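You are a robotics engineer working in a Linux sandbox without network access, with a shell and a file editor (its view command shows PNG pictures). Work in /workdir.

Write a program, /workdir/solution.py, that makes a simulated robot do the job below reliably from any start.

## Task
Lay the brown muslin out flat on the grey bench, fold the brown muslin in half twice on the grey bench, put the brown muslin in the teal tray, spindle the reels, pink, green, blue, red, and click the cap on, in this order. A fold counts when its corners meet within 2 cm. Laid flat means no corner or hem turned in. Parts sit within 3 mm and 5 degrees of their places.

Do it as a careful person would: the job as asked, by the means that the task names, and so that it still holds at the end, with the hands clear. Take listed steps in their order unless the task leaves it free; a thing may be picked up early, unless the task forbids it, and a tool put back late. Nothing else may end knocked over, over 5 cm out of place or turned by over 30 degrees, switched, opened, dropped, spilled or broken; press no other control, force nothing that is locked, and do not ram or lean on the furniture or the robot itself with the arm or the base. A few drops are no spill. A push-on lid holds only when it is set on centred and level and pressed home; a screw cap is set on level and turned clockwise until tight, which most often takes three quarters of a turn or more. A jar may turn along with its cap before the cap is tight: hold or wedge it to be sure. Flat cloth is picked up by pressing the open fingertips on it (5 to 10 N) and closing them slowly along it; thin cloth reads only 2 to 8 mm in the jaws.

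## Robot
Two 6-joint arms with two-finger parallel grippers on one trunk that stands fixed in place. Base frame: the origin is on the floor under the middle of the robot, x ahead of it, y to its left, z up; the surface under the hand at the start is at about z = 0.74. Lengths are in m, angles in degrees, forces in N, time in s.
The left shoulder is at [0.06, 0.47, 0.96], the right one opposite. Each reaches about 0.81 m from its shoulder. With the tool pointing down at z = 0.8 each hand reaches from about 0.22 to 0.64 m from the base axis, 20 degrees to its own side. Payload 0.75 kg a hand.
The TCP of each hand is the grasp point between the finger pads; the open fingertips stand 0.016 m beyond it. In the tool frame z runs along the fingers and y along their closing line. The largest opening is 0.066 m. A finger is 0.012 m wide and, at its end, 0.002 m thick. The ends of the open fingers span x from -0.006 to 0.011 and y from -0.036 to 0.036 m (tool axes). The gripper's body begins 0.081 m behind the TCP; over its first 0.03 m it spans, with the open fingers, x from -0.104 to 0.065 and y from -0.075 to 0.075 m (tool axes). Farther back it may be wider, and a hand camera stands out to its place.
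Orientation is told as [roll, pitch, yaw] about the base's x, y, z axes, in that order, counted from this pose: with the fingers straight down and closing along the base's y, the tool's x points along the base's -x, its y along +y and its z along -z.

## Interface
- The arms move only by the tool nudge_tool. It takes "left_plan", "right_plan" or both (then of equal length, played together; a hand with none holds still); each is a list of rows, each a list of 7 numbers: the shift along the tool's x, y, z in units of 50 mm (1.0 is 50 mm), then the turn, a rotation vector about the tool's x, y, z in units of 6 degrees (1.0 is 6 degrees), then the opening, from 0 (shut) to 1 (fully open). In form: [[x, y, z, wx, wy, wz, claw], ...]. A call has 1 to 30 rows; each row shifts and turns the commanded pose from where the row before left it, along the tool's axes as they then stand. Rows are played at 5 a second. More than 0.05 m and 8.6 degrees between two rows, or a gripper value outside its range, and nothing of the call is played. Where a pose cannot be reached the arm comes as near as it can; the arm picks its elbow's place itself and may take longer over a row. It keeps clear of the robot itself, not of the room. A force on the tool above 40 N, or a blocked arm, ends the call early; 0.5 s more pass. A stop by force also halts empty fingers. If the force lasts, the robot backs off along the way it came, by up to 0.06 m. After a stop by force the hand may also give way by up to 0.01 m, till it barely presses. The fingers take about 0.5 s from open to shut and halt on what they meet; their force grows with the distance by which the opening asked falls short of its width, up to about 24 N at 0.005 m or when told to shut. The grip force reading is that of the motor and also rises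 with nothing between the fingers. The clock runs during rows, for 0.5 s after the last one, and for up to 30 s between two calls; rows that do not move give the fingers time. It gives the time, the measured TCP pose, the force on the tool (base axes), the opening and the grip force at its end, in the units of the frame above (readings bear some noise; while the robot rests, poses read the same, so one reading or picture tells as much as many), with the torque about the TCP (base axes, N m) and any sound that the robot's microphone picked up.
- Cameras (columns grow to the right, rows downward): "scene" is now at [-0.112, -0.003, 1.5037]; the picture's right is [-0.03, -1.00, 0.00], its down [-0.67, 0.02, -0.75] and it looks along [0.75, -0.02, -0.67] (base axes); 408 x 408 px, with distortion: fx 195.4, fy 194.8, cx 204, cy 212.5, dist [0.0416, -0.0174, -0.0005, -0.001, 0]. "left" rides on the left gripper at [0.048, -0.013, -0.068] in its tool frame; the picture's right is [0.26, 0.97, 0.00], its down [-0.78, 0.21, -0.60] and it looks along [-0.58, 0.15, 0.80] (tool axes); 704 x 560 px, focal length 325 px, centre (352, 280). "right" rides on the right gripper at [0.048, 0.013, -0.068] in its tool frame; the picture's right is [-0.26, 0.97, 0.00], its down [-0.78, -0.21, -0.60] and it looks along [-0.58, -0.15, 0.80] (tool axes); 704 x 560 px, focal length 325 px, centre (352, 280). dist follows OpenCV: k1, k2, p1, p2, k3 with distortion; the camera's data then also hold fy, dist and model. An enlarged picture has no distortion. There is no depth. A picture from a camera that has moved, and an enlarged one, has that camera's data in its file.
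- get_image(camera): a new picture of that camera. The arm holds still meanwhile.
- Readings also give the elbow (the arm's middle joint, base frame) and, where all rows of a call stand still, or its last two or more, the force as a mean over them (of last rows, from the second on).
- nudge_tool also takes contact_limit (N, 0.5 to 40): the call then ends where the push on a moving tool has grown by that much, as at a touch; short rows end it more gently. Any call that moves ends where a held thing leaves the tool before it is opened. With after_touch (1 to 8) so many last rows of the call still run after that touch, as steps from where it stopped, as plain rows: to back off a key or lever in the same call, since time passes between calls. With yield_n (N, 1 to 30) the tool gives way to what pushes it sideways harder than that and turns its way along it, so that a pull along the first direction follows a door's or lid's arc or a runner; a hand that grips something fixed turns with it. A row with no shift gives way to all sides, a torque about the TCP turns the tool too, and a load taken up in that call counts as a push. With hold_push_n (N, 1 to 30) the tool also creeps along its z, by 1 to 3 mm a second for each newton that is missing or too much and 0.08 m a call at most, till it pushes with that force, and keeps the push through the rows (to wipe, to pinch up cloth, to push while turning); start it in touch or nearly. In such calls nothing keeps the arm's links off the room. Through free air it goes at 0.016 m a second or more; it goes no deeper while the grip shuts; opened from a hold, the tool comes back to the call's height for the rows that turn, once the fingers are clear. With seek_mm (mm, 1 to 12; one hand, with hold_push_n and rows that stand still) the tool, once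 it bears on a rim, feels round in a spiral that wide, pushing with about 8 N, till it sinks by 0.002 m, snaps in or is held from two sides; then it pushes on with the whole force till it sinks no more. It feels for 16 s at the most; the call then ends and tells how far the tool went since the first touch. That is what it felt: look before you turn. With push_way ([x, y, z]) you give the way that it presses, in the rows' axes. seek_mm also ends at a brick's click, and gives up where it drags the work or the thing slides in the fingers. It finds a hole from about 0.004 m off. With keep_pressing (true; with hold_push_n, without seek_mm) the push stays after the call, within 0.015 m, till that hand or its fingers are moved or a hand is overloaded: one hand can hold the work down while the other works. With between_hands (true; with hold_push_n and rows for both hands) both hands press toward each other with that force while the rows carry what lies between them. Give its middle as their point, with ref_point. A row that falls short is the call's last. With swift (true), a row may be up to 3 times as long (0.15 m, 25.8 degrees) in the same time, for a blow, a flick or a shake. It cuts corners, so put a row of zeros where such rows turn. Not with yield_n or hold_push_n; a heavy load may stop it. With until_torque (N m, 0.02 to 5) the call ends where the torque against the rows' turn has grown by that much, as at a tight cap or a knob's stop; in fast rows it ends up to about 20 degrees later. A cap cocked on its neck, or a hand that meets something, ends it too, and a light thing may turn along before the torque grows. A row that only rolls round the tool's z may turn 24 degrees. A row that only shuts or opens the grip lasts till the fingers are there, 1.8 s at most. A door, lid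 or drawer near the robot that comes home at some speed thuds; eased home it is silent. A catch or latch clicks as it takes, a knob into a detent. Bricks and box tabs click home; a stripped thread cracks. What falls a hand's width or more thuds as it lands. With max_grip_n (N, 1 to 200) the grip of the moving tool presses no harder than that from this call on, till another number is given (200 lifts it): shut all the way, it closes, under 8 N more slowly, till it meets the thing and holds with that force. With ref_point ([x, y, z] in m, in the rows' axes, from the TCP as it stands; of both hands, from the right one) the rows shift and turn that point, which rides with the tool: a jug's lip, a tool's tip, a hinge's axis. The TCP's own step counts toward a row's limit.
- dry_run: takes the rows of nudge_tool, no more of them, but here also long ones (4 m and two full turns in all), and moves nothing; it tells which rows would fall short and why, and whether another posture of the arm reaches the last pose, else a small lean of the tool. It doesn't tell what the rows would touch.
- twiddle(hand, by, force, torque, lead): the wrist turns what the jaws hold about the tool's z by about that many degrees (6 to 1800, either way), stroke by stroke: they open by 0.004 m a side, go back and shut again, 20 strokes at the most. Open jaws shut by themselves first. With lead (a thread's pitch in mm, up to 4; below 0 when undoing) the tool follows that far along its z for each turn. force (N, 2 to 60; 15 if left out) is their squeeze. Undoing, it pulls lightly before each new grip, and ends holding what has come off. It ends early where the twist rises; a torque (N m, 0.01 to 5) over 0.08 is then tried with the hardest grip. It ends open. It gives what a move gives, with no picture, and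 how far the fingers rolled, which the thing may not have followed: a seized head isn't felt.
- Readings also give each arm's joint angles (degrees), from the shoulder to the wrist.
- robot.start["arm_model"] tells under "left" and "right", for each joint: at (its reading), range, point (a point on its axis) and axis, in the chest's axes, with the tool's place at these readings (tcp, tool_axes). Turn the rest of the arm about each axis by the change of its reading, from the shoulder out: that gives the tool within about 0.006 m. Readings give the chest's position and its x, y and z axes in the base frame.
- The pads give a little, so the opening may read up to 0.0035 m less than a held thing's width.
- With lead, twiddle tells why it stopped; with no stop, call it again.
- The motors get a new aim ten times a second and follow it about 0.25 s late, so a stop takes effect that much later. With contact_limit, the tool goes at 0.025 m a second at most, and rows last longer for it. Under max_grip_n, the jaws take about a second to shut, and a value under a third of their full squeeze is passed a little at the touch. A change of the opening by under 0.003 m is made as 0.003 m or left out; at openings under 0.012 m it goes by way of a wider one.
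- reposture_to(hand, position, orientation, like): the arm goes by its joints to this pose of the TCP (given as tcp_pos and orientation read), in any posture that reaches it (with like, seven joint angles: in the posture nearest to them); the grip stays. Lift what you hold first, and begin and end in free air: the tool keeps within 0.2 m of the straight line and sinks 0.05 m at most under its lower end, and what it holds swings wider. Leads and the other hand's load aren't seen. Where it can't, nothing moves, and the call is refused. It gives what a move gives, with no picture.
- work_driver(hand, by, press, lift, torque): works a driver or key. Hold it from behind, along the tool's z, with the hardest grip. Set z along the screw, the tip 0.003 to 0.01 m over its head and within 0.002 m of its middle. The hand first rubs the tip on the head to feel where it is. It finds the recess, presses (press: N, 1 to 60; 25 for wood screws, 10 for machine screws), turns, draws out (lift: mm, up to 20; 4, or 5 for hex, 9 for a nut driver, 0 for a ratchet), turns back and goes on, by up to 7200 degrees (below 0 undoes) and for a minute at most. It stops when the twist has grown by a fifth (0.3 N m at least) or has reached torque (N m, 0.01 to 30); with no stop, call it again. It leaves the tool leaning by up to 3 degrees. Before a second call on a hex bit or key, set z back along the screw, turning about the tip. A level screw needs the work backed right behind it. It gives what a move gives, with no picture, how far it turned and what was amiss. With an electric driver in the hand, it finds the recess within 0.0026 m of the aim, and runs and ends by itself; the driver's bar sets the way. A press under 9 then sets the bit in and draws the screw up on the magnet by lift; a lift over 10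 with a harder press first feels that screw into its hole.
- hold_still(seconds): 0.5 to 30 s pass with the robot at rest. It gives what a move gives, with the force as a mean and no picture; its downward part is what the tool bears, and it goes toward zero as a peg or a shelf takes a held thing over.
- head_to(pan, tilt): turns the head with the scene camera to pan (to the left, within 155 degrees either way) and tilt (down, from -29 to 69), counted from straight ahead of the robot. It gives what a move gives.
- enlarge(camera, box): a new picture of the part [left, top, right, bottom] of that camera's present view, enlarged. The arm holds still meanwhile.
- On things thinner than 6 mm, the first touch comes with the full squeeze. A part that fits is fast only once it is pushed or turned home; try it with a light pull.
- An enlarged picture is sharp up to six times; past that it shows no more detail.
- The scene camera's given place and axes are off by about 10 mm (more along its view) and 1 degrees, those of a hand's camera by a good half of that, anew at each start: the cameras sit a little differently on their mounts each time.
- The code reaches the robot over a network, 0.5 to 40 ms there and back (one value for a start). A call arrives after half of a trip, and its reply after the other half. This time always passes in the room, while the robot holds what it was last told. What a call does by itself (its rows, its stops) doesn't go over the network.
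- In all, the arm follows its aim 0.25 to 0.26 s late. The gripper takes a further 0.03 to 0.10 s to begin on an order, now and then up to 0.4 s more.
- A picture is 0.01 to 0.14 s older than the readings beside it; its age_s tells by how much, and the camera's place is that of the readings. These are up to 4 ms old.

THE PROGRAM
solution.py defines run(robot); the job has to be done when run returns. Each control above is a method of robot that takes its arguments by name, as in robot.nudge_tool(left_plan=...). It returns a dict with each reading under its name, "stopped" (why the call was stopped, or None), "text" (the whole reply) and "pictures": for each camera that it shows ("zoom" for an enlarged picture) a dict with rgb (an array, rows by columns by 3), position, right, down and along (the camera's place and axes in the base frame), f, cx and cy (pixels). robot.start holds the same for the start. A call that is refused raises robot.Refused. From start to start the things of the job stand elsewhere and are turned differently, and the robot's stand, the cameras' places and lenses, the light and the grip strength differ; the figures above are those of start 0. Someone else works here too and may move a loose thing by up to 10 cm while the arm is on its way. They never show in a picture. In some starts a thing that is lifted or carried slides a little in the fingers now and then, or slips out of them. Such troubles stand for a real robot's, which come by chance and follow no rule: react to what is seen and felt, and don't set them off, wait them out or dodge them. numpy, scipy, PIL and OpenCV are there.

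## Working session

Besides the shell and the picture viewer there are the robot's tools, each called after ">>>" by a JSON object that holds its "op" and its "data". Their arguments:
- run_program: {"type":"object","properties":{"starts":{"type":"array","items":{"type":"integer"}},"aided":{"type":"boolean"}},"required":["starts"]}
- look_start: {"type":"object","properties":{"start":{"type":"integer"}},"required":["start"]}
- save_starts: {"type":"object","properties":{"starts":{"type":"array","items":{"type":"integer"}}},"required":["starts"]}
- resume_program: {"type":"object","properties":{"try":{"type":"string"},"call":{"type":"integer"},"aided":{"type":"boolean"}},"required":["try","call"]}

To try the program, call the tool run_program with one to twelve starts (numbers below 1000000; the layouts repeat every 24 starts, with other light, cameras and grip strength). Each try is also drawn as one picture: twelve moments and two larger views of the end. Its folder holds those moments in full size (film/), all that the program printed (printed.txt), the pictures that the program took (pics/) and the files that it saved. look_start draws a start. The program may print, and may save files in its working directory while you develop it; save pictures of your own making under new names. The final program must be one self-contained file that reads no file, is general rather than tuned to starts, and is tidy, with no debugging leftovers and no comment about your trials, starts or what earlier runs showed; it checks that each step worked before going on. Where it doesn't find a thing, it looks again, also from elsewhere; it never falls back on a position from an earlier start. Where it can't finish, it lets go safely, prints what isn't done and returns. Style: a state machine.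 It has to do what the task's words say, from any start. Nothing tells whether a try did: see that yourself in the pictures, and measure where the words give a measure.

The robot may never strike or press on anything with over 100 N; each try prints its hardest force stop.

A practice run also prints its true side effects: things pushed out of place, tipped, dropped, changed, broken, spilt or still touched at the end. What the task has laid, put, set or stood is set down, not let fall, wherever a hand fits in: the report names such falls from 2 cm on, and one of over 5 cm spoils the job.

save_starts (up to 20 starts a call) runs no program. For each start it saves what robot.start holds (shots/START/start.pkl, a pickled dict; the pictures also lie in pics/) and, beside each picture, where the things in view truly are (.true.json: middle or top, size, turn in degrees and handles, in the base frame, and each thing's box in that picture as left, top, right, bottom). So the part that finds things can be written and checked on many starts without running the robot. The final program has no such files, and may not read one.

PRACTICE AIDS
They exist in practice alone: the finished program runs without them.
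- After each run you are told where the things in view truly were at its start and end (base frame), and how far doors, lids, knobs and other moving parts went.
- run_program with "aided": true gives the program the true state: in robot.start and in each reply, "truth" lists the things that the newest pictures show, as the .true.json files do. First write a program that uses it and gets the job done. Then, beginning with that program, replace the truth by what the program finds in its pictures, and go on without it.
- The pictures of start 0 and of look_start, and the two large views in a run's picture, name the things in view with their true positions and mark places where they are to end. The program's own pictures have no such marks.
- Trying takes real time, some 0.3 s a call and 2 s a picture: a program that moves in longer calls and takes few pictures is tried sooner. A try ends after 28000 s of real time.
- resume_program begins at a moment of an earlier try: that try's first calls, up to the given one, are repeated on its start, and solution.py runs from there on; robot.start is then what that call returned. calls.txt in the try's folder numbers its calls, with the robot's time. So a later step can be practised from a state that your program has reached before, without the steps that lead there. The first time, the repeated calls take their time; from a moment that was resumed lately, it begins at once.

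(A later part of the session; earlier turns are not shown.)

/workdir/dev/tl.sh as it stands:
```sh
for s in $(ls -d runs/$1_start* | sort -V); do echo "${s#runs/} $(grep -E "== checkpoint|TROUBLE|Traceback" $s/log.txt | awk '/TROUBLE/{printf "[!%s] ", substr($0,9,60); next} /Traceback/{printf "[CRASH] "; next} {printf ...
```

```bash
cd /workdir; sed -n 420,619p src/g_muslin.py
```

```text
        rig = self.rig
        span = (rig.tip("left") - rig.tip("right"))[:2]
        apart, centre, middle = norm(span) - 0.015, rig.tip("right")[:2] + span / 2, self.place[1] + CLOTH_SIDE / 2 + 0.005
        axes = {h: pointing(np.clip(wrap(yaw_of(rig.pose(h)[1]) + 90 - heading(span)), -80, 80)) for h in HANDS}
        lifted = {h: (at_height(centre + SIDE[h] * apart / 2 * unit(span) + 0.4 * (sheet.middle - centre), BENCH_Z + 0.15),
                      pointing(yaw_of(rig.pose(h)[1]))) for h in HANDS}
        if all(rig.arms[h].leaned_to_reach(*lifted[h]) is not None for h in HANDS):
            self.glide(lifted)
        self.glide({h: (np.array([self.front + 0.12, middle + SIDE[h] * apart / 2, BENCH_Z + 0.33]), axes[h]) for h in HANDS})
        log('  lay rough', f3(apart))  #D
        self.drape(middle, self.stretch(CLOTH_SIDE - 0.03), axes, OPEN_DRAPE)
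        self.release(HANDS)

    def lay_flat(self, grips):
        """Lay the cloth out toward the robot, with the flap beyond the grips hanging over the edge, and draw that up."""
        rig, grips = self.rig, self.take_both(grips)
        apart, middle = norm(grips["left"].spot - grips["right"].spot) - 0.002, self.place[1] + CLOTH_SIDE / 2 - 0.015
        self.glide({h: (at_height(grip.spot + (0.06, 0.0), BENCH_Z + 0.16), grip.axes) for h, grip in grips.items()})
        routes = {h: [(np.array([self.front + x, middle + SIDE[h] * apart / 2, BENCH_Z + up]), tilted(pointing(-SIDE[h] * 90), tilt))
                      for x, up, tilt in FLAT_ROUTE] for h in HANDS}
        log('  lay fine', f3(apart))  #D
        self.glide({h: route[0] for h, route in routes.items()})
        self.carry({h: route[1:] for h, route in routes.items()}, step=0.022)
        checkpoint(JOB[0], 'overhang')  #D
        self.slide(self.see(), middle)

    def slide(self, sheet, middle):
        """Press the fingertips on the cloth behind its far corners, and slide it on until it lies well on the bench.

        The strokes draw apart a little, which keeps the cloth taut between them."""
        rig, strokes = self.rig, {}
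        for hand, behind in (("left", 0.04), ("right", 0.07)):
            side = sheet.edge[SIDE[hand] * (sheet.edge[:, 1] - middle) > 0.08]
            far = max(side[:, 0].max(initial=0.0), self.front + 0.21)
            spots = [np.array([x - behind, middle + SIDE[hand] * (CLOTH_SIDE / 2 - inset)])
                     for x, inset in zip(np.linspace(far, self.place[0] + CLOTH_SIDE, 5), (0.04, 0.029, 0.026, 0.024, 0.022))]
            axes = reachable_pose(rig, hand, at_height(spots[-1], BENCH_Z + 0.002), pointing(rig.arms[hand].heading_to(spots[2])))[1]
            strokes[hand] = [rig.arms[hand].pressing_pose(*bench_pose(spot, axes), -(2.5 + lean_of(axes) / 10) * UP) for spot in spots]
        for hand, ((place, axes), *_) in strokes.items():
            if rig.jaws[hand] == 0:
                self.let_go([hand], 0.03)
            travel(rig, {hand: (place + 0.025 * UP, axes)}, 0.83, opening={hand: 0.008})
            rig.follow({hand: [(place, axes)]}, step=0.01, pressing=True)
            log('  press', st(rig, hand))  #D
        rig.follow({h: stroke[1:] for h, stroke in strokes.items()}, step=0.012, pressing=True)
        log('  drawn', *[st(rig, h) for h in HANDS])  #D
        rig.follow({h: [(stroke[-1][0] + 0.05 * UP, stroke[-1][1])] for h, stroke in strokes.items()}, step=0.015)
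        park(rig)

    def drape(self, middle, apart, axes, route):
        """Hang the cloth in front of the bench and draw it up over the edge, which strokes its hem out."""
        for part, step in zip(route, (0.03, 0.023)):
            self.carry({h: [(np.array([self.front + x, middle + SIDE[h] * apart / 2, BENCH_Z + up]), axes[h]) for x, up in part]
                        for h in HANDS}, step)

    # -- folding

    def fold_once(self, sheet):
        """Lift the cloth by the middles of two hems, so that its halves hang together, and lay them down."""
        grips = self.take_both(self.side_grips(sheet))
        self.drape_strip(grips, min(norm(grips["left"].spot - grips["right"].spot) - 0.002, CLOTH_SIDE - 0.026))

    @staticmethod
    def is_strip(sheet):
        """Whether the cloth still lies folded once, if with a pleat across it."""
        near_right, far_right, far_left, near_left = (tip.corner for tip in sheet.corners())
        return (0.37 < sheet.share < 0.54 and norm(far_left - far_right) > 0.26 and abs(heading(far_left - far_right) - 90) < 25
                and max(abs(norm(end) - CLOTH_SIDE / 2) for end in (far_left - near_left, far_right - near_right)) < 0.02)

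    def smooth_strip(self, sheet):
        """Lift the cloth by the ends of its first crease and lay it down anew."""
        near_right, far_right, far_left, near_left = (tip.corner for tip in sheet.corners())
        grips = {}
        for hand, end, inward in (("left", far_left, unit(near_left - far_left)), ("right", far_right, unit(near_right - far_right))):
            aside = SIDE[hand] * perp(inward)
            grips[hand] = self.close_grip(hand, end, 0.006 * inward + 0.016 * aside, tilted(pointing(heading(aside)), -10), 0.03)
        self.drape_strip(self.take_crease(grips, {h: (0.0005, FOUR_LAYERS[1]) for h in HANDS}), CLOTH_SIDE - 0.035)

    def drape_strip(self, grips, apart):
        checkpoint(JOB[0], 'gripped')  #D
        self.carry({h: [(at_height(grip.spot, BENCH_Z + up), grip.axes) for up in (0.08, 0.2)] for h, grip in grips.items()}, 0.025)
        peek(self.rig, 'lifted')  #D
        hang, draw = FOLDED_DRAPE
        draw += ((draw[-1][0] + max(STRIP_WITHIN_REACH - self.front, 0.001), draw[-1][1]),)
        self.drape(self.right + 0.16, apart, {h: pointing(-SIDE[h] * 90) for h in HANDS}, (hang, draw))
        self.release(HANDS, 0.03, rows=4)
        peek(self.rig, 'once')  #D

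    def fold_twice(self, sheet, opening):
        """Lift the strip by the middles of its long edges, turn it in the air and lay it down as a square.

        A pinch at the hems would take the top layer alone. So the left hand pinches the crease, which raises a ridge
        through both layers, and the right hand takes that."""
        near_right, far_right, far_left, near_left = (tip.corner for tip in sheet.corners())
        crease, hems = (far_left + far_right) / 2, (near_left + near_right) / 2
        along = unit(crease - hems)
        left = self.take_one("left", self.edge_grip("left", crease, -along, heading(along), 0.009, opening))
        self.carry({"left": [(at_height(left.spot, BENCH_Z + 0.008), left.axes)]})
        near_right, _, _, near_left = (tip.corner for tip in self.see().corners())
        log('  pleat', opening, f3(CLOTH_SIDE - norm(near_left - near_right)), f3(((near_left + near_right) / 2 - hems) * 1000, 0))  #D
        hems += perp(along) * (perp(along) @ ((near_left + near_right) / 2 - hems))
        self.take_pleat(left, self.close_grip("right", hems, 0.015 * along, pointing(heading(along), CLOSE_LEAN), 0.026), along)
        peek(self.rig, 'ridge')  #D
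        checkpoint(JOB[0], 'gripped2')  #D
        self.drape_square(((0.0, 0.11), (0.0, 0.2)), np.array([self.front, self.square_middle]), SQUARE_DRAPE)

    def take_pleat(self, left, right, along):
        """The left hand draws the strip along, so that the ridge grows into a pleat. The right fingers go with it,
        clear of the flat cloth, and keep it upright; then they come down and shut at its foot."""
        rig = self.rig
        self.hover({"right": right})
        spot = right.spot + self.see_close("right", right.spot).edge_shift(right.target, along, 0.02, 0.05)
        rig.move({"right": bench_pose(spot, right.axes, PLEAT_GUIDE[0][2])}, within=0.002, opening={"right": right.opening}, step=0.015)
        save(f'g{rig.ncall:03d}', rig.look("right"))  #D
        for pull, opening, rise in PLEAT_GUIDE:
            here = spot + 0.9 * pull * along
            axes = reachable_pose(rig, "right", at_height(here, BENCH_Z + 0.003), right.axes)[1]
            rig.move({"left": bench_pose(left.spot + pull * along, left.axes, 0.006), "right": bench_pose(here, axes, rise)},
                     step=0.01, opening={"right": opening})
            if pull >= 0.05:
                log('  guide', f3(here), st(rig, "right")); save(f'g{rig.ncall:03d}', rig.look("right"))  #D
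                rig.move({"right": bench_pose(here, axes, 0.003)}, within=0.002, step=0.01, opening={"right": 0.015})
                rig.set_jaws({"right": 0.0})
                log('  pleat shut', st(rig, "right"), [round(1000 * norm((p - rig.tip('right'))[:2])) for p in (peek(rig, 'shut') or tcorners(rig))] if TRUTH else ''); save(f'g{rig.ncall:03d}', rig.look("right"))  #D
                if FOUR_LAYERS[0] <= rig.opening("right") <= FOUR_LAYERS[1]:
                    return
                rig.set_jaws({"right": opening})
                rig.move({"right": bench_pose(here, axes, rise)}, step=0.01)
        raise Trouble("the fingers did not catch all layers")

    def close_grip(self, hand, target, inset, axes, opening):
        """A grip with both hands close together and turned alike."""
        axes = reachable_pose(self.rig, hand, at_height(target + inset, BENCH_Z + 0.003), axes)[1]
        return Grip("edge", target, target + inset, axes, opening)

    def take_crease(self, grips, readings):
        """Take a crease by its ends, so that the jaws read within these limits. The hands are tilted, so that one finger
        scoops it off the bench before the other touches the top layer."""
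        rig, along = self.rig, unit(grips["left"].target - grips["right"].target)
        inward = perp(along)
        self.hover(grips)
        for hand, grip in grips.items():
            for deeper in (0.0, 0.003, -0.002, 0.005):
                near, aside = self.see_close(hand, grip.target), -SIDE[hand] * along
                shift = (near.edge_shift(grip.target + 0.025 * aside, inward, 0.0, 0.02)
                         + near.edge_shift(grip.target + 0.03 * inward, aside, 0.0, 0.02))
                grips[hand] = grip = grip._replace(target=grip.target + shift, spot=grip.spot + shift)
                if self.pinch(hand, grip._replace(spot=grip.spot + deeper * inward), 4.0):
                    if readings[hand][0] <= rig.opening(hand) <= readings[hand][1]:
                        break
                    rig.move({hand: bench_pose(grip.spot, grip.axes, 0.005)}, step=0.01)
                    rig.set_jaws({hand: 0.022}, rows=2)
                    rig.move({hand: (rig.pose(hand)[0] + 0.025 * UP, grip.axes)}, step=0.02)
                    rig.move({hand: hover_pose(grip)}, opening={hand: FULL_OPENING})
            else:
                raise Trouble("the fingers did not catch the crease")
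            peek(self.rig, hand, PAIRS[1])  #D
        return grips

    def lay_in_tray(self, sheet, tray):
        """Lift the square by the ends of its crease and lay it in the tray, which stands beside it."""
        _, far_right, far_left, _ = (tip.corner for tip in sheet.corners())
        along = unit(far_left - far_right)
        inward, yaw = perp(along), heading(along)
        self.take_crease({"left": self.close_grip("left", far_left, 0.006 * inward - 0.022 * along, tilted(pointing(yaw), -10), 0.03),
                          "right": self.close_grip("right", far_right, 0.011 * inward + 0.016 * along,
                                                   tilted(pointing(yaw, CLOSE_LEAN + 2), -25), 0.034)},
                         {"left": (0.0005, FOUR_LAYERS[1]), "right": FOUR_LAYERS})
        checkpoint(JOB[0], 'gripped3')  #D
        wall = np.array([tray[0] - TRAY_SIZE / 2, min(tray[1] - 0.015, PAIR_REACH)])
        self.drape_square(((0.01, 0.05), (0.05, 0.13), (0.1, 0.23)), wall, TRAY_DRAPE)

    def drape_square(self, lift, edge, route):
        """Lift the cloth by its second crease, hang it before an edge and draw it up over that."""
        left, right = (self.rig.tip(h) for h in HANDS)
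        start, yaw, apart = (left + right)[:2] / 2, heading(left - right), min(norm(left - right) - 0.002, CLOSE_SPAN)

        def carry(stations, step):
            self.carry({h: [(at_height(middle + SIDE[h] * apart / 2 * toward(way), BENCH_Z + up),
                             tilted(pointing(way, CLOSE_LEAN), tilt) if h == "right" else pointing(way))
                            for middle, up, way, tilt in stations] for h in HANDS}, step)

        carry([(start + back * perp(toward(yaw)), up, yaw, 0) for back, up in lift], 0.023)
        peek(self.rig, 'lifted', PAIRS[1]); log('  lifted w', self.rig.opening('left'), self.rig.opening('right'), f3(self.rig.tip('left') - self.rig.tip('right'))); save(f'g{self.rig.ncall:03d}', self.rig.look('right'))  #D
        start, end = start + lift[-1][0] * perp(toward(yaw)), edge + (0.07, 0.0)
        carry([(start + t * (end - start), lift[-1][1], yaw + t * (90 - yaw), 0) for t in (0.25, 0.5, 0.75, 1.0)], 0.022)
        for part, step in zip(route, (0.03, 0.022)):
            carry([(edge + (x, 0.0), up, 90, tilt) for x, up, tilt in part], step)
        self.release(HANDS, 0.03, rows=4)
        peek(self.rig, 'laid', PAIRS[1])  #D

    def take_off(self, sheet, tray):
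        """Lift the cloth off the tray."""
        posts = self.posts
        self.posts = posts + [(*point, 0.006, BENCH_Z + TRAY_HEIGHT) for point in
                              polygon_edges(rectangle(tray[:2], np.full(2, TRAY_SIZE - 0.005), tray[2]), 0.0, 22, 0.0)[0][:, :2]]
        try:
            self.fetch(sheet)
        finally:
            self.posts = posts
```

```bash
cd /workdir; diff /tmp/src_145/g_muslin.py src/g_muslin.py; diff /tmp/src_145/y_job.py src/y_job.py; ls /tmp/src_145
```

```text
15,17c15,19
< FOUR_LAYERS = 0.002     # the least that they read in the jaws
< # Opening and height of fingers that close in on a pleat.
< PLEAT_FUNNEL = ((0.05, 0.024), (0.034, 0.021), (0.022, 0.017), (0.015, 0.013))
---
> STRIP_WITHIN_REACH = 0.267      # the least x at which the right hand so reaches the hems
> FOUR_LAYERS = 0.0024, 0.0065    # what they read in the jaws; more is a fold that stands crosswise and holds them apart
> RIDGE_PINCHES = 0.042, 0.032, 0.038     # the openings to try for the pinch that raises the ridge of the second fold
> # How far the strip has been drawn, and the opening and height of the fingers that keep its pleat upright.
> PLEAT_GUIDE = ((0.025, 0.024, 0.013), (0.05, 0.02, 0.013), (0.06, 0.02, 0.013), (0.07, 0.02, 0.013))
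111c113
<         return (all(abs(tip.angle - 90) < 22 and tip.blunt < 0.014 for tip in tips) and -0.016 - slack < over.min()
---
>         return (all(abs(tip.angle - 90) < 28 and tip.blunt < 0.014 for tip in tips) and -0.018 - slack < over.min()
158c160
<     def edge_grip(self, hand, point, inward, yaw, inset=EDGE_INSET):
---
>     def edge_grip(self, hand, point, inward, yaw, inset=EDGE_INSET, opening=PINCH_OPENING):
162c164
<         if axes is None or not self.fits(hand, spot, axes, PINCH_OPENING):
---
>         if axes is None or not self.fits(hand, spot, axes, opening):
164c166
<         return Grip("edge", point, spot, axes, PINCH_OPENING)
---
>         return Grip("edge", point, spot, axes, opening)
271a274,275
>         with contextlib.suppress(Trouble):
>             park(rig, [OTHER[h] for h in holding if OTHER[h] not in holding])
291c295,296
<         if self.is_flat_but_near(sheet) and moves[-2:] != ["slide"] * 2:
---
>         middle = (far_left.corner[1] + far_right.corner[1]) / 2
>         if self.is_flat_but_near(sheet) and middle < self.place[1] + CLOTH_SIDE / 2 + 0.015 and moves[-2:] != ["slide"] * 2:
293c298
<             self.slide(sheet, (far_left.corner[1] + far_right.corner[1]) / 2)
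---
>             self.slide(sheet, middle)
364c369,371
<         """Lay the cloth out as a triangle; the left hand then changes over to the hem that juts out of it."""
---
>         """Lay the cloth out as a triangle; the left hand then changes over to the hem that juts out of it.
> 
>         The right hand keeps its corner hanging free, since it would stay creased if it were folded under."""
372,373c379,381
<         routes = {h: [(np.array([self.front + 0.31 - 0.25 * back, self.right + 0.04 + apart * (h == "left"), BENCH_Z + 0.25 * up]),
<                        axes[h]) for back, up in LAY_ROUTE] for h in HANDS}
---
>         lowest = {"left": 0.0, "right": FLAP + 0.02}
>         routes = {h: [(np.array([self.front + 0.31 - 0.25 * back, self.right + 0.04 + apart * (h == "left"),
>                                  BENCH_Z + max(0.25 * up, lowest[h])]), axes[h]) for back, up in LAY_ROUTE] for h in HANDS}
471a480,498
>         self.drape_strip(grips, min(norm(grips["left"].spot - grips["right"].spot) - 0.002, CLOTH_SIDE - 0.026))
> 
>     @staticmethod
>     def is_strip(sheet):
>         """Whether the cloth still lies folded once, if with a pleat across it."""
>         near_right, far_right, far_left, near_left = (tip.corner for tip in sheet.corners())
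>         return (0.37 < sheet.share < 0.54 and norm(far_left - far_right) > 0.26 and abs(heading(far_left - far_right) - 90) < 25
>                 and max(abs(norm(end) - CLOTH_SIDE / 2) for end in (far_left - near_left, far_right - near_right)) < 0.02)
> 
>     def smooth_strip(self, sheet):
>         """Lift the cloth by the ends of its first crease and lay it down anew."""
>         near_right, far_right, far_left, near_left = (tip.corner for tip in sheet.corners())
>         grips = {}
>         for hand, end, inward in (("left", far_left, unit(near_left - far_left)), ("right", far_right, unit(near_right - far_right))):
>             aside = SIDE[hand] * perp(inward)
>             grips[hand] = self.close_grip(hand, end, 0.006 * inward + 0.016 * aside, tilted(pointing(heading(aside)), -10), 0.03)
>         self.drape_strip(self.take_crease(grips, {h: (0.0005, FOUR_LAYERS[1]) for h in HANDS}), CLOTH_SIDE - 0.035)
> 
>     def drape_strip(self, grips, apart):
475,476c502,504
<         apart = norm(grips["left"].spot - grips["right"].spot) - 0.002
<         self.drape(self.right + 0.16, apart, {h: pointing(-SIDE[h] * 90) for h in HANDS}, FOLDED_DRAPE)
---
>         hang, draw = FOLDED_DRAPE
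>         draw += ((draw[-1][0] + max(STRIP_WITHIN_REACH - self.front, 0.001), draw[-1][1]),)
>         self.drape(self.right + 0.16, apart, {h: pointing(-SIDE[h] * 90) for h in HANDS}, (hang, draw))
480c508
<     def fold_twice(self, sheet):
---
>     def fold_twice(self, sheet, opening):
483,484c511,512
<         A pinch at the hems would take the top layer alone. So the left hand pinches the crease and draws it along
<         the bench, which raises a pleat through both layers for the right hand."""
---
>         A pinch at the hems would take the top layer alone. So the left hand pinches the crease, which raises a ridge
>         through both layers, and the right hand takes that."""
486,497c514,521
<         crease = (far_left + far_right) / 2
<         along = unit(crease - (near_left + near_right) / 2)
<         left = self.take_one("left", self.edge_grip("left", crease, -along, heading(along), 0.009))
<         for pull in (0.05, 0.025):
<             start = self.rig.tip("left")[:2]
<             self.carry({"left": [(at_height(start + way * along, BENCH_Z + 0.008), left.axes) for way in (0.0, pull)]}, 0.02)
<             near_right, _, _, near_left = (tip.corner for tip in self.see().corners())
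<             log('  pleat', f3(CLOTH_SIDE - norm(near_left - near_right)))  #D
<             if CLOTH_SIDE - norm(near_left - near_right) > 0.048:
<                 break
<         hems = (near_left + near_right) / 2
<         self.take_pleat(self.close_grip("right", hems, 0.015 * along, pointing(heading(along), CLOSE_LEAN), PLEAT_FUNNEL[0][0]), along)
---
>         crease, hems = (far_left + far_right) / 2, (near_left + near_right) / 2
>         along = unit(crease - hems)
>         left = self.take_one("left", self.edge_grip("left", crease, -along, heading(along), 0.009, opening))
>         self.carry({"left": [(at_height(left.spot, BENCH_Z + 0.008), left.axes)]})
>         near_right, _, _, near_left = (tip.corner for tip in self.see().corners())
>         log('  pleat', opening, f3(CLOTH_SIDE - norm(near_left - near_right)), f3(((near_left + near_right) / 2 - hems) * 1000, 0))  #D
>         hems += perp(along) * (perp(along) @ ((near_left + near_right) / 2 - hems))
>         self.take_pleat(left, self.close_grip("right", hems, 0.015 * along, pointing(heading(along), CLOSE_LEAN), 0.026), along)
501a526,549
>     def take_pleat(self, left, right, along):
>         """The left hand draws the strip along, so that the ridge grows into a pleat. The right fingers go with it,
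>         clear of the flat cloth, and keep it upright; then they come down and shut at its foot."""
>         rig = self.rig
>         self.hover({"right": right})
>         spot = right.spot + self.see_close("right", right.spot).edge_shift(right.target, along, 0.02, 0.05)
>         rig.move({"right": bench_pose(spot, right.axes, PLEAT_GUIDE[0][2])}, within=0.002, opening={"right": right.opening}, step=0.015)
>         save(f'g{rig.ncall:03d}', rig.look("right"))  #D
>         for pull, opening, rise in PLEAT_GUIDE:
>             here = spot + 0.9 * pull * along
>             axes = reachable_pose(rig, "right", at_height(here, BENCH_Z + 0.003), right.axes)[1]
>             rig.move({"left": bench_pose(left.spot + pull * along, left.axes, 0.006), "right": bench_pose(here, axes, rise)},
>                      step=0.01, opening={"right": opening})
>             if pull >= 0.05:
>                 log('  guide', f3(here), st(rig, "right")); save(f'g{rig.ncall:03d}', rig.look("right"))  #D
>                 rig.move({"right": bench_pose(here, axes, 0.003)}, within=0.002, step=0.01, opening={"right": 0.015})
>                 rig.set_jaws({"right": 0.0})
>                 log('  pleat shut', st(rig, "right"), [round(1000 * norm((p - rig.tip('right'))[:2])) for p in (peek(rig, 'shut') or tcorners(rig))] if TRUTH else ''); save(f'g{rig.ncall:03d}', rig.look("right"))  #D
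>                 if FOUR_LAYERS[0] <= rig.opening("right") <= FOUR_LAYERS[1]:
>                     return
>                 rig.set_jaws({"right": opening})
>                 rig.move({"right": bench_pose(here, axes, rise)}, step=0.01)
>         raise Trouble("the fingers did not catch all layers")
> 
507,537c555,559
<     def take_pleat(self, grip, along):
<         """Shut the right hand's fingers round the pleat without pressing on it, which would drag the top layer.
< 
<         They narrow as they come down, which stands the pleat upright, and shut at its foot."""
<         rig = self.rig
<         self.hover({"right": grip})
<         spot = grip.spot + self.see_close("right", grip.spot).edge_shift(grip.target, along, 0.03, 0.06)
<         funnel = [(*bench_pose(spot, grip.axes, rise), width) for width, rise in PLEAT_FUNNEL for _ in range(2)]
<         for rise in (0.003, 0.001, 0.0):
<             rig.move({"right": funnel[0][:2]}, within=0.0015, opening={"right": grip.opening}, step=0.015)
<             rig.play({"right": funnel[2:]})
<             save(f'g{rig.ncall:03d}', rig.look("right"))  #D
<             rig.move({"right": bench_pose(spot, grip.axes, rise)}, within=0.0015, step=0.005)
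<             log('  ridge', f3(grip.spot), f3(spot - grip.spot), st(rig, "right"))  #D
<             rig.set_jaws({"right": 0.0})
<             log('  shut', st(rig, "right")); save(f'g{rig.ncall:03d}', rig.look("right"))  #D
<             if rig.opening("right") >= FOUR_LAYERS:
<                 return
<             rig.set_jaws({"right": funnel[-1][2]})
<         raise Trouble("the fingers did not catch all layers")
< 
<     def lay_in_tray(self, sheet, tray):
<         """Lift the square by the ends of its crease and lay it in the tray, which stands beside it.
< 
<         The hands are tilted, so that one finger scoops the crease off the bench before the other touches the top layer."""
<         _, far_right, far_left, _ = (tip.corner for tip in sheet.corners())
<         along = unit(far_left - far_right)
<         inward, yaw = perp(along), heading(along)
<         grips = {"left": self.close_grip("left", far_left, 0.006 * inward - 0.022 * along, tilted(pointing(yaw), -10), 0.03),
<                  "right": self.close_grip("right", far_right, 0.011 * inward + 0.016 * along,
<                                           tilted(pointing(yaw, CLOSE_LEAN + 2), -25), 0.034)}
---
>     def take_crease(self, grips, readings):
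>         """Take a crease by its ends, so that the jaws read within these limits. The hands are tilted, so that one finger
>         scoops it off the bench before the other touches the top layer."""
>         rig, along = self.rig, unit(grips["left"].target - grips["right"].target)
>         inward = perp(along)
540c562
<             for _ in range(3):
---
>             for deeper in (0.0, 0.003, -0.002, 0.005):
544,546c566,573
<                 grip = grip._replace(target=grip.target + shift, spot=grip.spot + shift)
<                 if self.pinch(hand, grip, 4.0):
<                     break
---
>                 grips[hand] = grip = grip._replace(target=grip.target + shift, spot=grip.spot + shift)
>                 if self.pinch(hand, grip._replace(spot=grip.spot + deeper * inward), 4.0):
>                     if readings[hand][0] <= rig.opening(hand) <= readings[hand][1]:
>                         break
>                     rig.move({hand: bench_pose(grip.spot, grip.axes, 0.005)}, step=0.01)
>                     rig.set_jaws({hand: 0.022}, rows=2)
>                     rig.move({hand: (rig.pose(hand)[0] + 0.025 * UP, grip.axes)}, step=0.02)
>                     rig.move({hand: hover_pose(grip)}, opening={hand: FULL_OPENING})
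549a577,587
>         return grips
> 
>     def lay_in_tray(self, sheet, tray):
>         """Lift the square by the ends of its crease and lay it in the tray, which stands beside it."""
>         _, far_right, far_left, _ = (tip.corner for tip in sheet.corners())
>         along = unit(far_left - far_right)
>         inward, yaw = perp(along), heading(along)
>         self.take_crease({"left": self.close_grip("left", far_left, 0.006 * inward - 0.022 * along, tilted(pointing(yaw), -10), 0.03),
>                           "right": self.close_grip("right", far_right, 0.011 * inward + 0.016 * along,
>                                                    tilted(pointing(yaw, CLOSE_LEAN + 2), -25), 0.034)},
>                          {"left": (0.0005, FOUR_LAYERS[1]), "right": FOUR_LAYERS})
10c10,11
<               "fold_once": (8, "spread", 1), "fold_twice": (8, "spread", 1), "fetch_tray": (16, "fetch_tray", 2),
---
>               "fold_once": (8, "spread", 1), "fold_twice": (20, "smooth_strip", 1), "smooth_strip": (16, "spread", 1),
>               "fetch_tray": (16, "fetch_tray", 2),
21c22
<         self.trouble, self.taken_off = None, False
---
>         self.trouble, self.taken_off, self.ridge_pinches = None, False, []
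111a113
>         self.ridge_pinches = list(RIDGE_PINCHES)
117,118c119,121
<             raise Trouble("the corners of the first fold do not meet")
<         self.muslin.fold_twice(sheet)
---
>             self.trouble = "the corners of the first fold do not meet"
>             return "spread"
>         self.muslin.fold_twice(sheet, self.ridge_pinches.pop(0))
120a124,130
>     def smooth_strip(self):
>         sheet = self.muslin.see()
>         if not (self.ridge_pinches and self.muslin.is_strip(sheet)):
>             return "spread"
>         self.muslin.smooth_strip(sheet)
>         return "fold_twice"
> 
178a189
>         self.spindle.see_tip(CAP_TURN)
188d198
<             self.spindle.see_tip()
a_geometry.py
b_rig.py
c_vision.py
d_calibration.py
e_handling.py
f_parts.py
g_muslin.py
h_spindle.py
y_job.py
z_run.py
```

```bash
cd /workdir; bash dev/tl.sh 155 | cut -c1-900
```

```text
155_start6 put_cap_on@67 check_cap@120 mta@128 sp@144 [!spread the muslin slipped out of the fingers] spread@175 tri@282 sp@321 oh@361 sp@386 oh@425 sp@449 oh@485 sp@509 fold_once@509 fold_twice@558 [!fold_twice the fingers did not catch all layers] smooth_strip@616 fold_twice@659 [!fold_twice the fingers did not catch all layers] smooth_strip@719 fold_twice@767 [!fold_twice the fingers did not catch all layers] smooth_strip@833 spread@833 tri@901 [!spread the fingers did not catch the muslin] spread@953 
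155_start7 put_cap_on@66 check_cap@115 mta@123 sp@142 tri@203 sp@239 sp@284 oh@317 sp@341 oh@374 sp@399 oh@431 sp@455 fold_once@455 fold_twice@497 fetch_tray@548 fetch_tray@565 stow@565 check_tray@616 move_tray_back@616 
155_start10 put_cap_on@67 check_cap@122 mta@130 sp@145 tri@206 sp@245 oh@281 sp@305 fold_once@305 fold_twice@362 fetch_tray@411 fetch_tray@429 stow@429 [!stow the fingers did not catch the crease] check_tray@493 fetch_tray@493 stow@493 check_tray@544 move_tray_back@544 
155_start11 put_cap_on@67 check_cap@115 mta@124 sp@138 [!spread the muslin slipped out of the fingers] spread@194 [!spread a hand did not get to its goal (fell short)] spread@202 [!spread the fingers did not catch the muslin] spread@240 [!spread the fingers did not catch the muslin] spread@277 [!spread the fingers did not catch the muslin] spread@317 [!spread the fingers did not catch the muslin] spread@351 [!spread the fingers did not catch the muslin] spread@389 [!spread the fingers did not catch the muslin] spread@424 [!spread the fingers did not catch the muslin] spread@464 [!spread the fingers did not catch the muslin] spread@504 [!spread the fingers did not catch the muslin] spread@540 [!spread the fingers did not catch the muslin] spread@576 [!spread the fingers did not catch the muslin] spread@611 [!spread the fingers did not catch the muslin] spread@651 [!spread the fingers did 
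155_start13 put_cap_on@66 [!put_cap_on the cap part slipped out of the fingers] check_cap@134 put_cap_on@138 [!put_cap_on the end of the spindle is not in sight] check_cap@156 put_cap_on@159 [!put_cap_on the end of the spindle is not in sight] check_cap@177 put_cap_on@180 [!put_cap_on the end of the spindle is not in sight] check_cap@199 put_cap_on@202 [!put_cap_on the end of the spindle is not in sight] check_cap@220 put_cap_on@223 [!put_cap_on the end of the spindle is not in sight] check_cap@241 mta@241 mta@281 sp@300 tri@359 sp@396 sp@451 oh@488 sp@513 fold_once@513 fold_twice@553 [!fold_twice the fingers did not catch all layers] smooth_strip@618 fold_twice@661 [!fold_twice the fingers did not catch all layers] smooth_strip@716 fold_twice@774 spread@774 oh@812 sp@836 [!spread the muslin slipped out of the fingers] spread@926 
155_start15 put_cap_on@66 check_cap@119 mta@127 mta@145 sp@159 tri@216 sp@250 tri@315 sp@350 oh@386 sp@410 sp@427 oh@461 sp@485 sp@503 oh@541 sp@565 sp@583 oh@621 sp@645 oh@682 sp@707 sp@756 sp@802 sp@853 tri@929 mta@964 
155_start16 put_cap_on@68 check_cap@121 mta@128 sp@144 tri@209 sp@245 oh@278 sp@302 oh@340 sp@364 oh@402 sp@426 sp@477 oh@510 sp@534 fold_once@534 fold_twice@583 [!fold_twice the fingers did not catch all layers] smooth_strip@634 [!smooth_strip the fingers did not catch the crease] spread@689 tri@761 sp@795 tri@858 sp@893 oh@927 mta@951 
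155_start18 put_cap_on@68 check_cap@116 mta@124 sp@140 tri@204 sp@239 oh@277 sp@301 oh@335 sp@360 oh@393 sp@417 fold_once@417 fold_twice@458 [!fold_twice the fingers did not catch all layers] smooth_strip@517 [!smooth_strip the fingers did not catch the crease] spread@573 tri@676 sp@710 oh@749 sp@773 oh@808 sp@832 oh@866 sp@891 mta@945 
155_start19 put_cap_on@66 check_cap@122 mta@130 [!mta the muslin slipped out of the fingers] mta@151 mta@187 mta@205 sp@218 tri@318 sp@355 sp@398 oh@437 sp@461 fold_once@461 fold_twice@502 [!fold_twice the fingers did not catch all layers] smooth_strip@556 fold_twice@599 fetch_tray@651 sp@651 [!spread the muslin does not trail out] spread@779 tri@926 mta@968 
155_start20 put_cap_on@66 [!put_cap_on the cap part slipped out of the fingers] check_cap@115 put_cap_on@118 [!put_cap_on the cap part slipped out of the fingers] check_cap@170 put_cap_on@173 put_cap_on@220 check_cap@263 mta@266 mta@303 sp@321 tri@382 sp@415 oh@449 sp@473 fold_once@473 fold_twice@515 fetch_tray@585 sp@585 tri@718 sp@756 sp@804 oh@840 sp@863 oh@895 mta@918 
155_start22 put_cap_on@67 put_cap_on@119 put_cap_on@165 put_cap_on@211 [!put_cap_on the cap part slipped out of the fingers] check_cap@264 mta@264 sp@280 [!spread the muslin is not where it was seen] spread@329 [!spread the muslin slipped out of the fingers] spread@353 tri@454 sp@487 oh@523 sp@547 sp@597 sp@640 oh@674 sp@698 sp@747 oh@785 sp@810 tri@870 mta@908 
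155_start23 put_cap_on@67 check_cap@119 mta@127 [!mta the muslin is not where it was seen] mta@136 mta@178 sp@196 tri@258 sp@294 oh@331 sp@355 fold_once@355 fold_twice@398 [!fold_twice the fingers did not catch all layers] smooth_strip@458 [!smooth_strip the fingers did not catch the crease] spread@525 oh@565 sp@588 [!spread the fingers did not catch the muslin] spread@624 [!spread the fingers did not catch the muslin] spread@658 [!spread the fingers did not catch the muslin] spread@690 [!spread the fingers did not catch the muslin] spread@724 [!spread the fingers did not catch the muslin] spread@757 [!spread the fingers did not catch the muslin] spread@788 [!spread the fingers did not catch the muslin] spread@820 [!spread the fingers did not catch the muslin] spread@851 [!spread the fingers did not catch the muslin] spread@884 [!spread the fingers did not catch the muslin] spread@916 
```

```bash
cd /workdir; cat dev/seq.py; cat dev/debug.py | head -150
```

```text
# all scene snapshots of a run as top views: python dev/seq.py 145_start3[:a-b] ...
import sys,pickle,glob,os,re,numpy as np,cv2
exec(open('/workdir/dev/lib.py').read())
cell=float(os.environ.get('CELL',0.0022)); rows=[]
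for a in sys.argv[1:]:
    d,_,r=a.partition(':'); lo,hi=map(int,r.split('-')) if r else (0,9999); d='/workdir/runs/'+d
    ev=[]
    for l in open(d+'/log.txt'):
        if re.match(r's\d+ share',l): ev.append([l.split()[0],[],''])
        elif l.startswith('  pressed') and ev: ev[-1][1].append(eval(re.search(r'\[[^\]]*\]',l).group()))
        elif ev:
            for k,t in (('  trail','t'),('  lay rough','R'),('  lay fine','F'),('  drawn','S'),('TROUBLE','!'),('   folded','f')):
                if l.startswith(k): ev[-1][2]+=t
    for n,spots,tag in ev:
        if not lo<=int(n[1:])<=hi or not (spots or tag or os.environ.get('ALL')): continue
        if os.environ.get('ONLY') and not set(tag)&set(os.environ['ONLY']): continue
        D,T=pickle.load(open(f'{d}/{n}.pkl','rb')); v=View.__new__(View); v.__dict__=D
        fr,ri=(0.28,-0.1) if T['small project board']['centre'][0]>0.45 else (0.228,-0.05)
        ch=Chart(np.array([fr-0.03,ri-0.04]),np.array([fr+0.42,ri+0.44]),cell); ch.shape=(int(0.48/cell),int(0.45/cell))
        im=ch.draw(v,v.rgb,BENCH_Z)
        for p in np.array(T['brown muslin']['own_corners']): cv2.circle(im,tuple(int(a) for a in ch.to_cells(p)),2,(0,0,255),-1)
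        for p in spots: cv2.circle(im,tuple(int(a) for a in ch.to_cells(p)),4,(255,0,0),1)
        im=np.ascontiguousarray(im.transpose(1,0,2)[::-1,::-1,::-1]); cv2.putText(im,f"{d.split('start')[-1]}:{n[1:]} {tag}",(2,12),0,0.45,(0,0,255),1); rows.append(im)
n=int(os.environ.get('N',7))
cv2.imwrite('/workdir/view/a.png',np.vstack([np.hstack((rows[i:i+n]+[np.zeros_like(rows[0])]*n)[:n]) for i in range(0,len(rows),n)]))
import time, pickle, traceback, os
_LOG=[None]
def log(*a):
    if _LOG[0] is None: _LOG[0]=open('log.txt','a')
    print(*a,file=_LOG[0],flush=True)
def f3(v,n=3): return np.round(np.asarray(v,float),n).tolist()
TRUTH={}
_call=Rig.call
def _logged(self,control,**k):
    r=_call(self,control,**k); self.ncall=getattr(self,'ncall',0)+1
    for t in r.get('truth') or []: TRUTH[t['name']]=t
    if r.get('stopped'): log('   STOP',self.ncall,r['stopped'][:150])
    return r
Rig.call=_logged
def st(rig,h): return f"[{rig.ncall} t{rig.reading['time_s']}] {h} tip{f3(rig.tip(h),4)} lean{angle_between(rig.pose(h)[1][:,2],-UP):.0f} F{f3(rig.force(h),1)} w{rig.opening(h)}"
import glob as _glob, copy as _copy
def checkpoint(job,name):
    rig=job.rig; robot=rig.robot; rig.robot=None; rig.reading.pop('pictures',None)
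    f=open(f'ck_{rig.ncall:04d}_{name}.pkl','wb'); _P(f).dump((dict(job.__dict__),TRUTH)); f.close(); rig.robot=robot
    open('ck.txt','a').write(f"{rig.ncall} {name} {rig.reading['time_s']} {' '.join(map(str,list(rig.reading['left_tcp_pos'])+list(rig.reading['right_tcp_pos'])))}\n")
    log('== checkpoint',rig.ncall,name,rig.reading['time_s'])
class _P(pickle.Pickler):
    def persistent_id(self,o):
        return o.__name__ if isinstance(o,type) and globals().get(o.__name__) is o and o.__module__==Trouble.__module__ else None
    def reducer_override(self,o):
        t=type(o)
        if isinstance(o,Exception): return str,(str(o),)
        if t.__module__==Trouble.__module__ and globals().get(t.__name__) is t and not isinstance(o,(type,tuple)):
            import copyreg; return copyreg._reconstructor,(t,object,None),o.__dict__
        return NotImplemented
class _U(pickle.Unpickler):
    def persistent_load(self,n): return globals()[n]
def restore(job,robot):
    JOB[0]=job
    s=robot.start
    if s['time_s']<1: return None
    key=np.r_[s['time_s']*0.01,s['left_tcp_pos'],s['right_tcp_pos']]; c=[]
    for f in _glob.glob('/workdir/runs/*_start'+os.getcwd().split('start')[-1].split('_')[0]+'*/ck.txt'):
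        for l in open(f):
            w=l.split(); c.append((round(norm(np.array(w[2:],float)*np.r_[0.01,np.ones(6)]-key),4),-int(f.split('/')[-2][:3]),f[:-6]+f'ck_{int(w[0]):04d}_{w[1]}.pkl',w[1]))
    d,_,f,name=min(c); log('restore',f,d)
    state,T=_U(open(f,'rb')).load(); job.__dict__.update(state); TRUTH.update(T); job.rig.robot=robot
    if d>0.003:
        rig=job.rig; rig.reading.update({k:v for k,v in s.items() if k!='pictures'})
        for h in HANDS: rig.aim[h]=read_pose(s,h); rig.jaws[h]=rig.opening(h) if rig.opening(h)>0.012 else 0.0
        rig.lead={h:np.zeros(6) for h in HANDS}; rig.ncall=500
    return name
def save(name,view):
    cv2.imwrite(name+'.png',view.rgb[...,::-1]); pickle.dump((view.__dict__,dict(TRUTH)),open(name+'.pkl','wb'))
def gauge(job,p):
    job=getattr(job,'rig',job)
    B=np.array(TRUTH['small project board']['centre']); p=np.asarray(p,float)
    return (p-B)@turn(UP*np.radians(wrap(job.board[2],180))).T+np.r_[job.board[:2],B[2]]
def tcorners(job): return gauge(job,TRUTH['brown muslin']['own_corners'])
_play=Rig.play
def _checked(self,paths,**k):
    for h,p in paths.items():
        sp=[self.arms[h].spare(a,b) for a,b,_ in p]
        pg=min(platform_gap((a,b)) for a,b,_ in p[::3]+p[-1:])
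        if pg<0.003: log('   PLATFORM',h,f3(pg))
        if min(sp)<-1: log('   REACH',h,f3(min(sp),1),f3(p[int(np.argmin(sp))][0]))
    if len(paths)==2:
        ha=min(hands_apart({'left':l[:2],'right':r[:2]}) for l,r in list(zip(paths['left'],paths['right']))[::-3])
    else:
        h=next(iter(paths)); o=self.pose(OTHER[h]); ha=min(hands_apart({h:l[:2],OTHER[h]:o}) for l in paths[h][::-3])
    if ha<0.02: log('   HANDS',f3(ha))
    return _play(self,paths,**k)
Rig.play=_checked

def snap(rig,sh):
    name=f's{rig.ncall:03d}'; save(name,sh.view)
    m=TRUTH.get('brown muslin')
    log(name,'share',f3(sh.share,2),*[f"({t.corner[0]:.3f},{t.corner[1]:.3f} a{t.angle:.0f} c{t.crooked*1000:.1f} b{t.blunt*1000:.1f})" for t in sh.corners()])
    if m: log('     true',f3(tcorners(rig)),'open',m['lies_open'],'top',m['top_z'])

def peek(rig,tag,pairs=((0,1),(3,2))):
    if not TRUTH: return
    rig.call('get_image',camera='scene'); c=tcorners(rig)
    log('  ',tag,*[f3((c[a]-c[b])*1000,0) for a,b in pairs],'low',*[f3(c[b][:2]) for a,b in pairs],'top',TRUTH['brown muslin']['top_z'])

PAIRS={-1:((0,1),(3,2)),1:((0,2),(1,2),(3,2))}; JOB=[None]
_travel=travel
def travel(rig,goals,height,**k):
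    try: return _travel(rig,goals,height,**k)
    except Trouble:
        log('   TRAVEL',{h:(f3(p),round(yaw_of(a)),round(lean_of(a)),'at',f3(rig.pose(h)[0]),round(yaw_of(rig.pose(h)[1])),rig.reading[h+'_joint angles']) for h,(p,a) in goals.items()},rig.reading.get('text','')[:60]); raise
```

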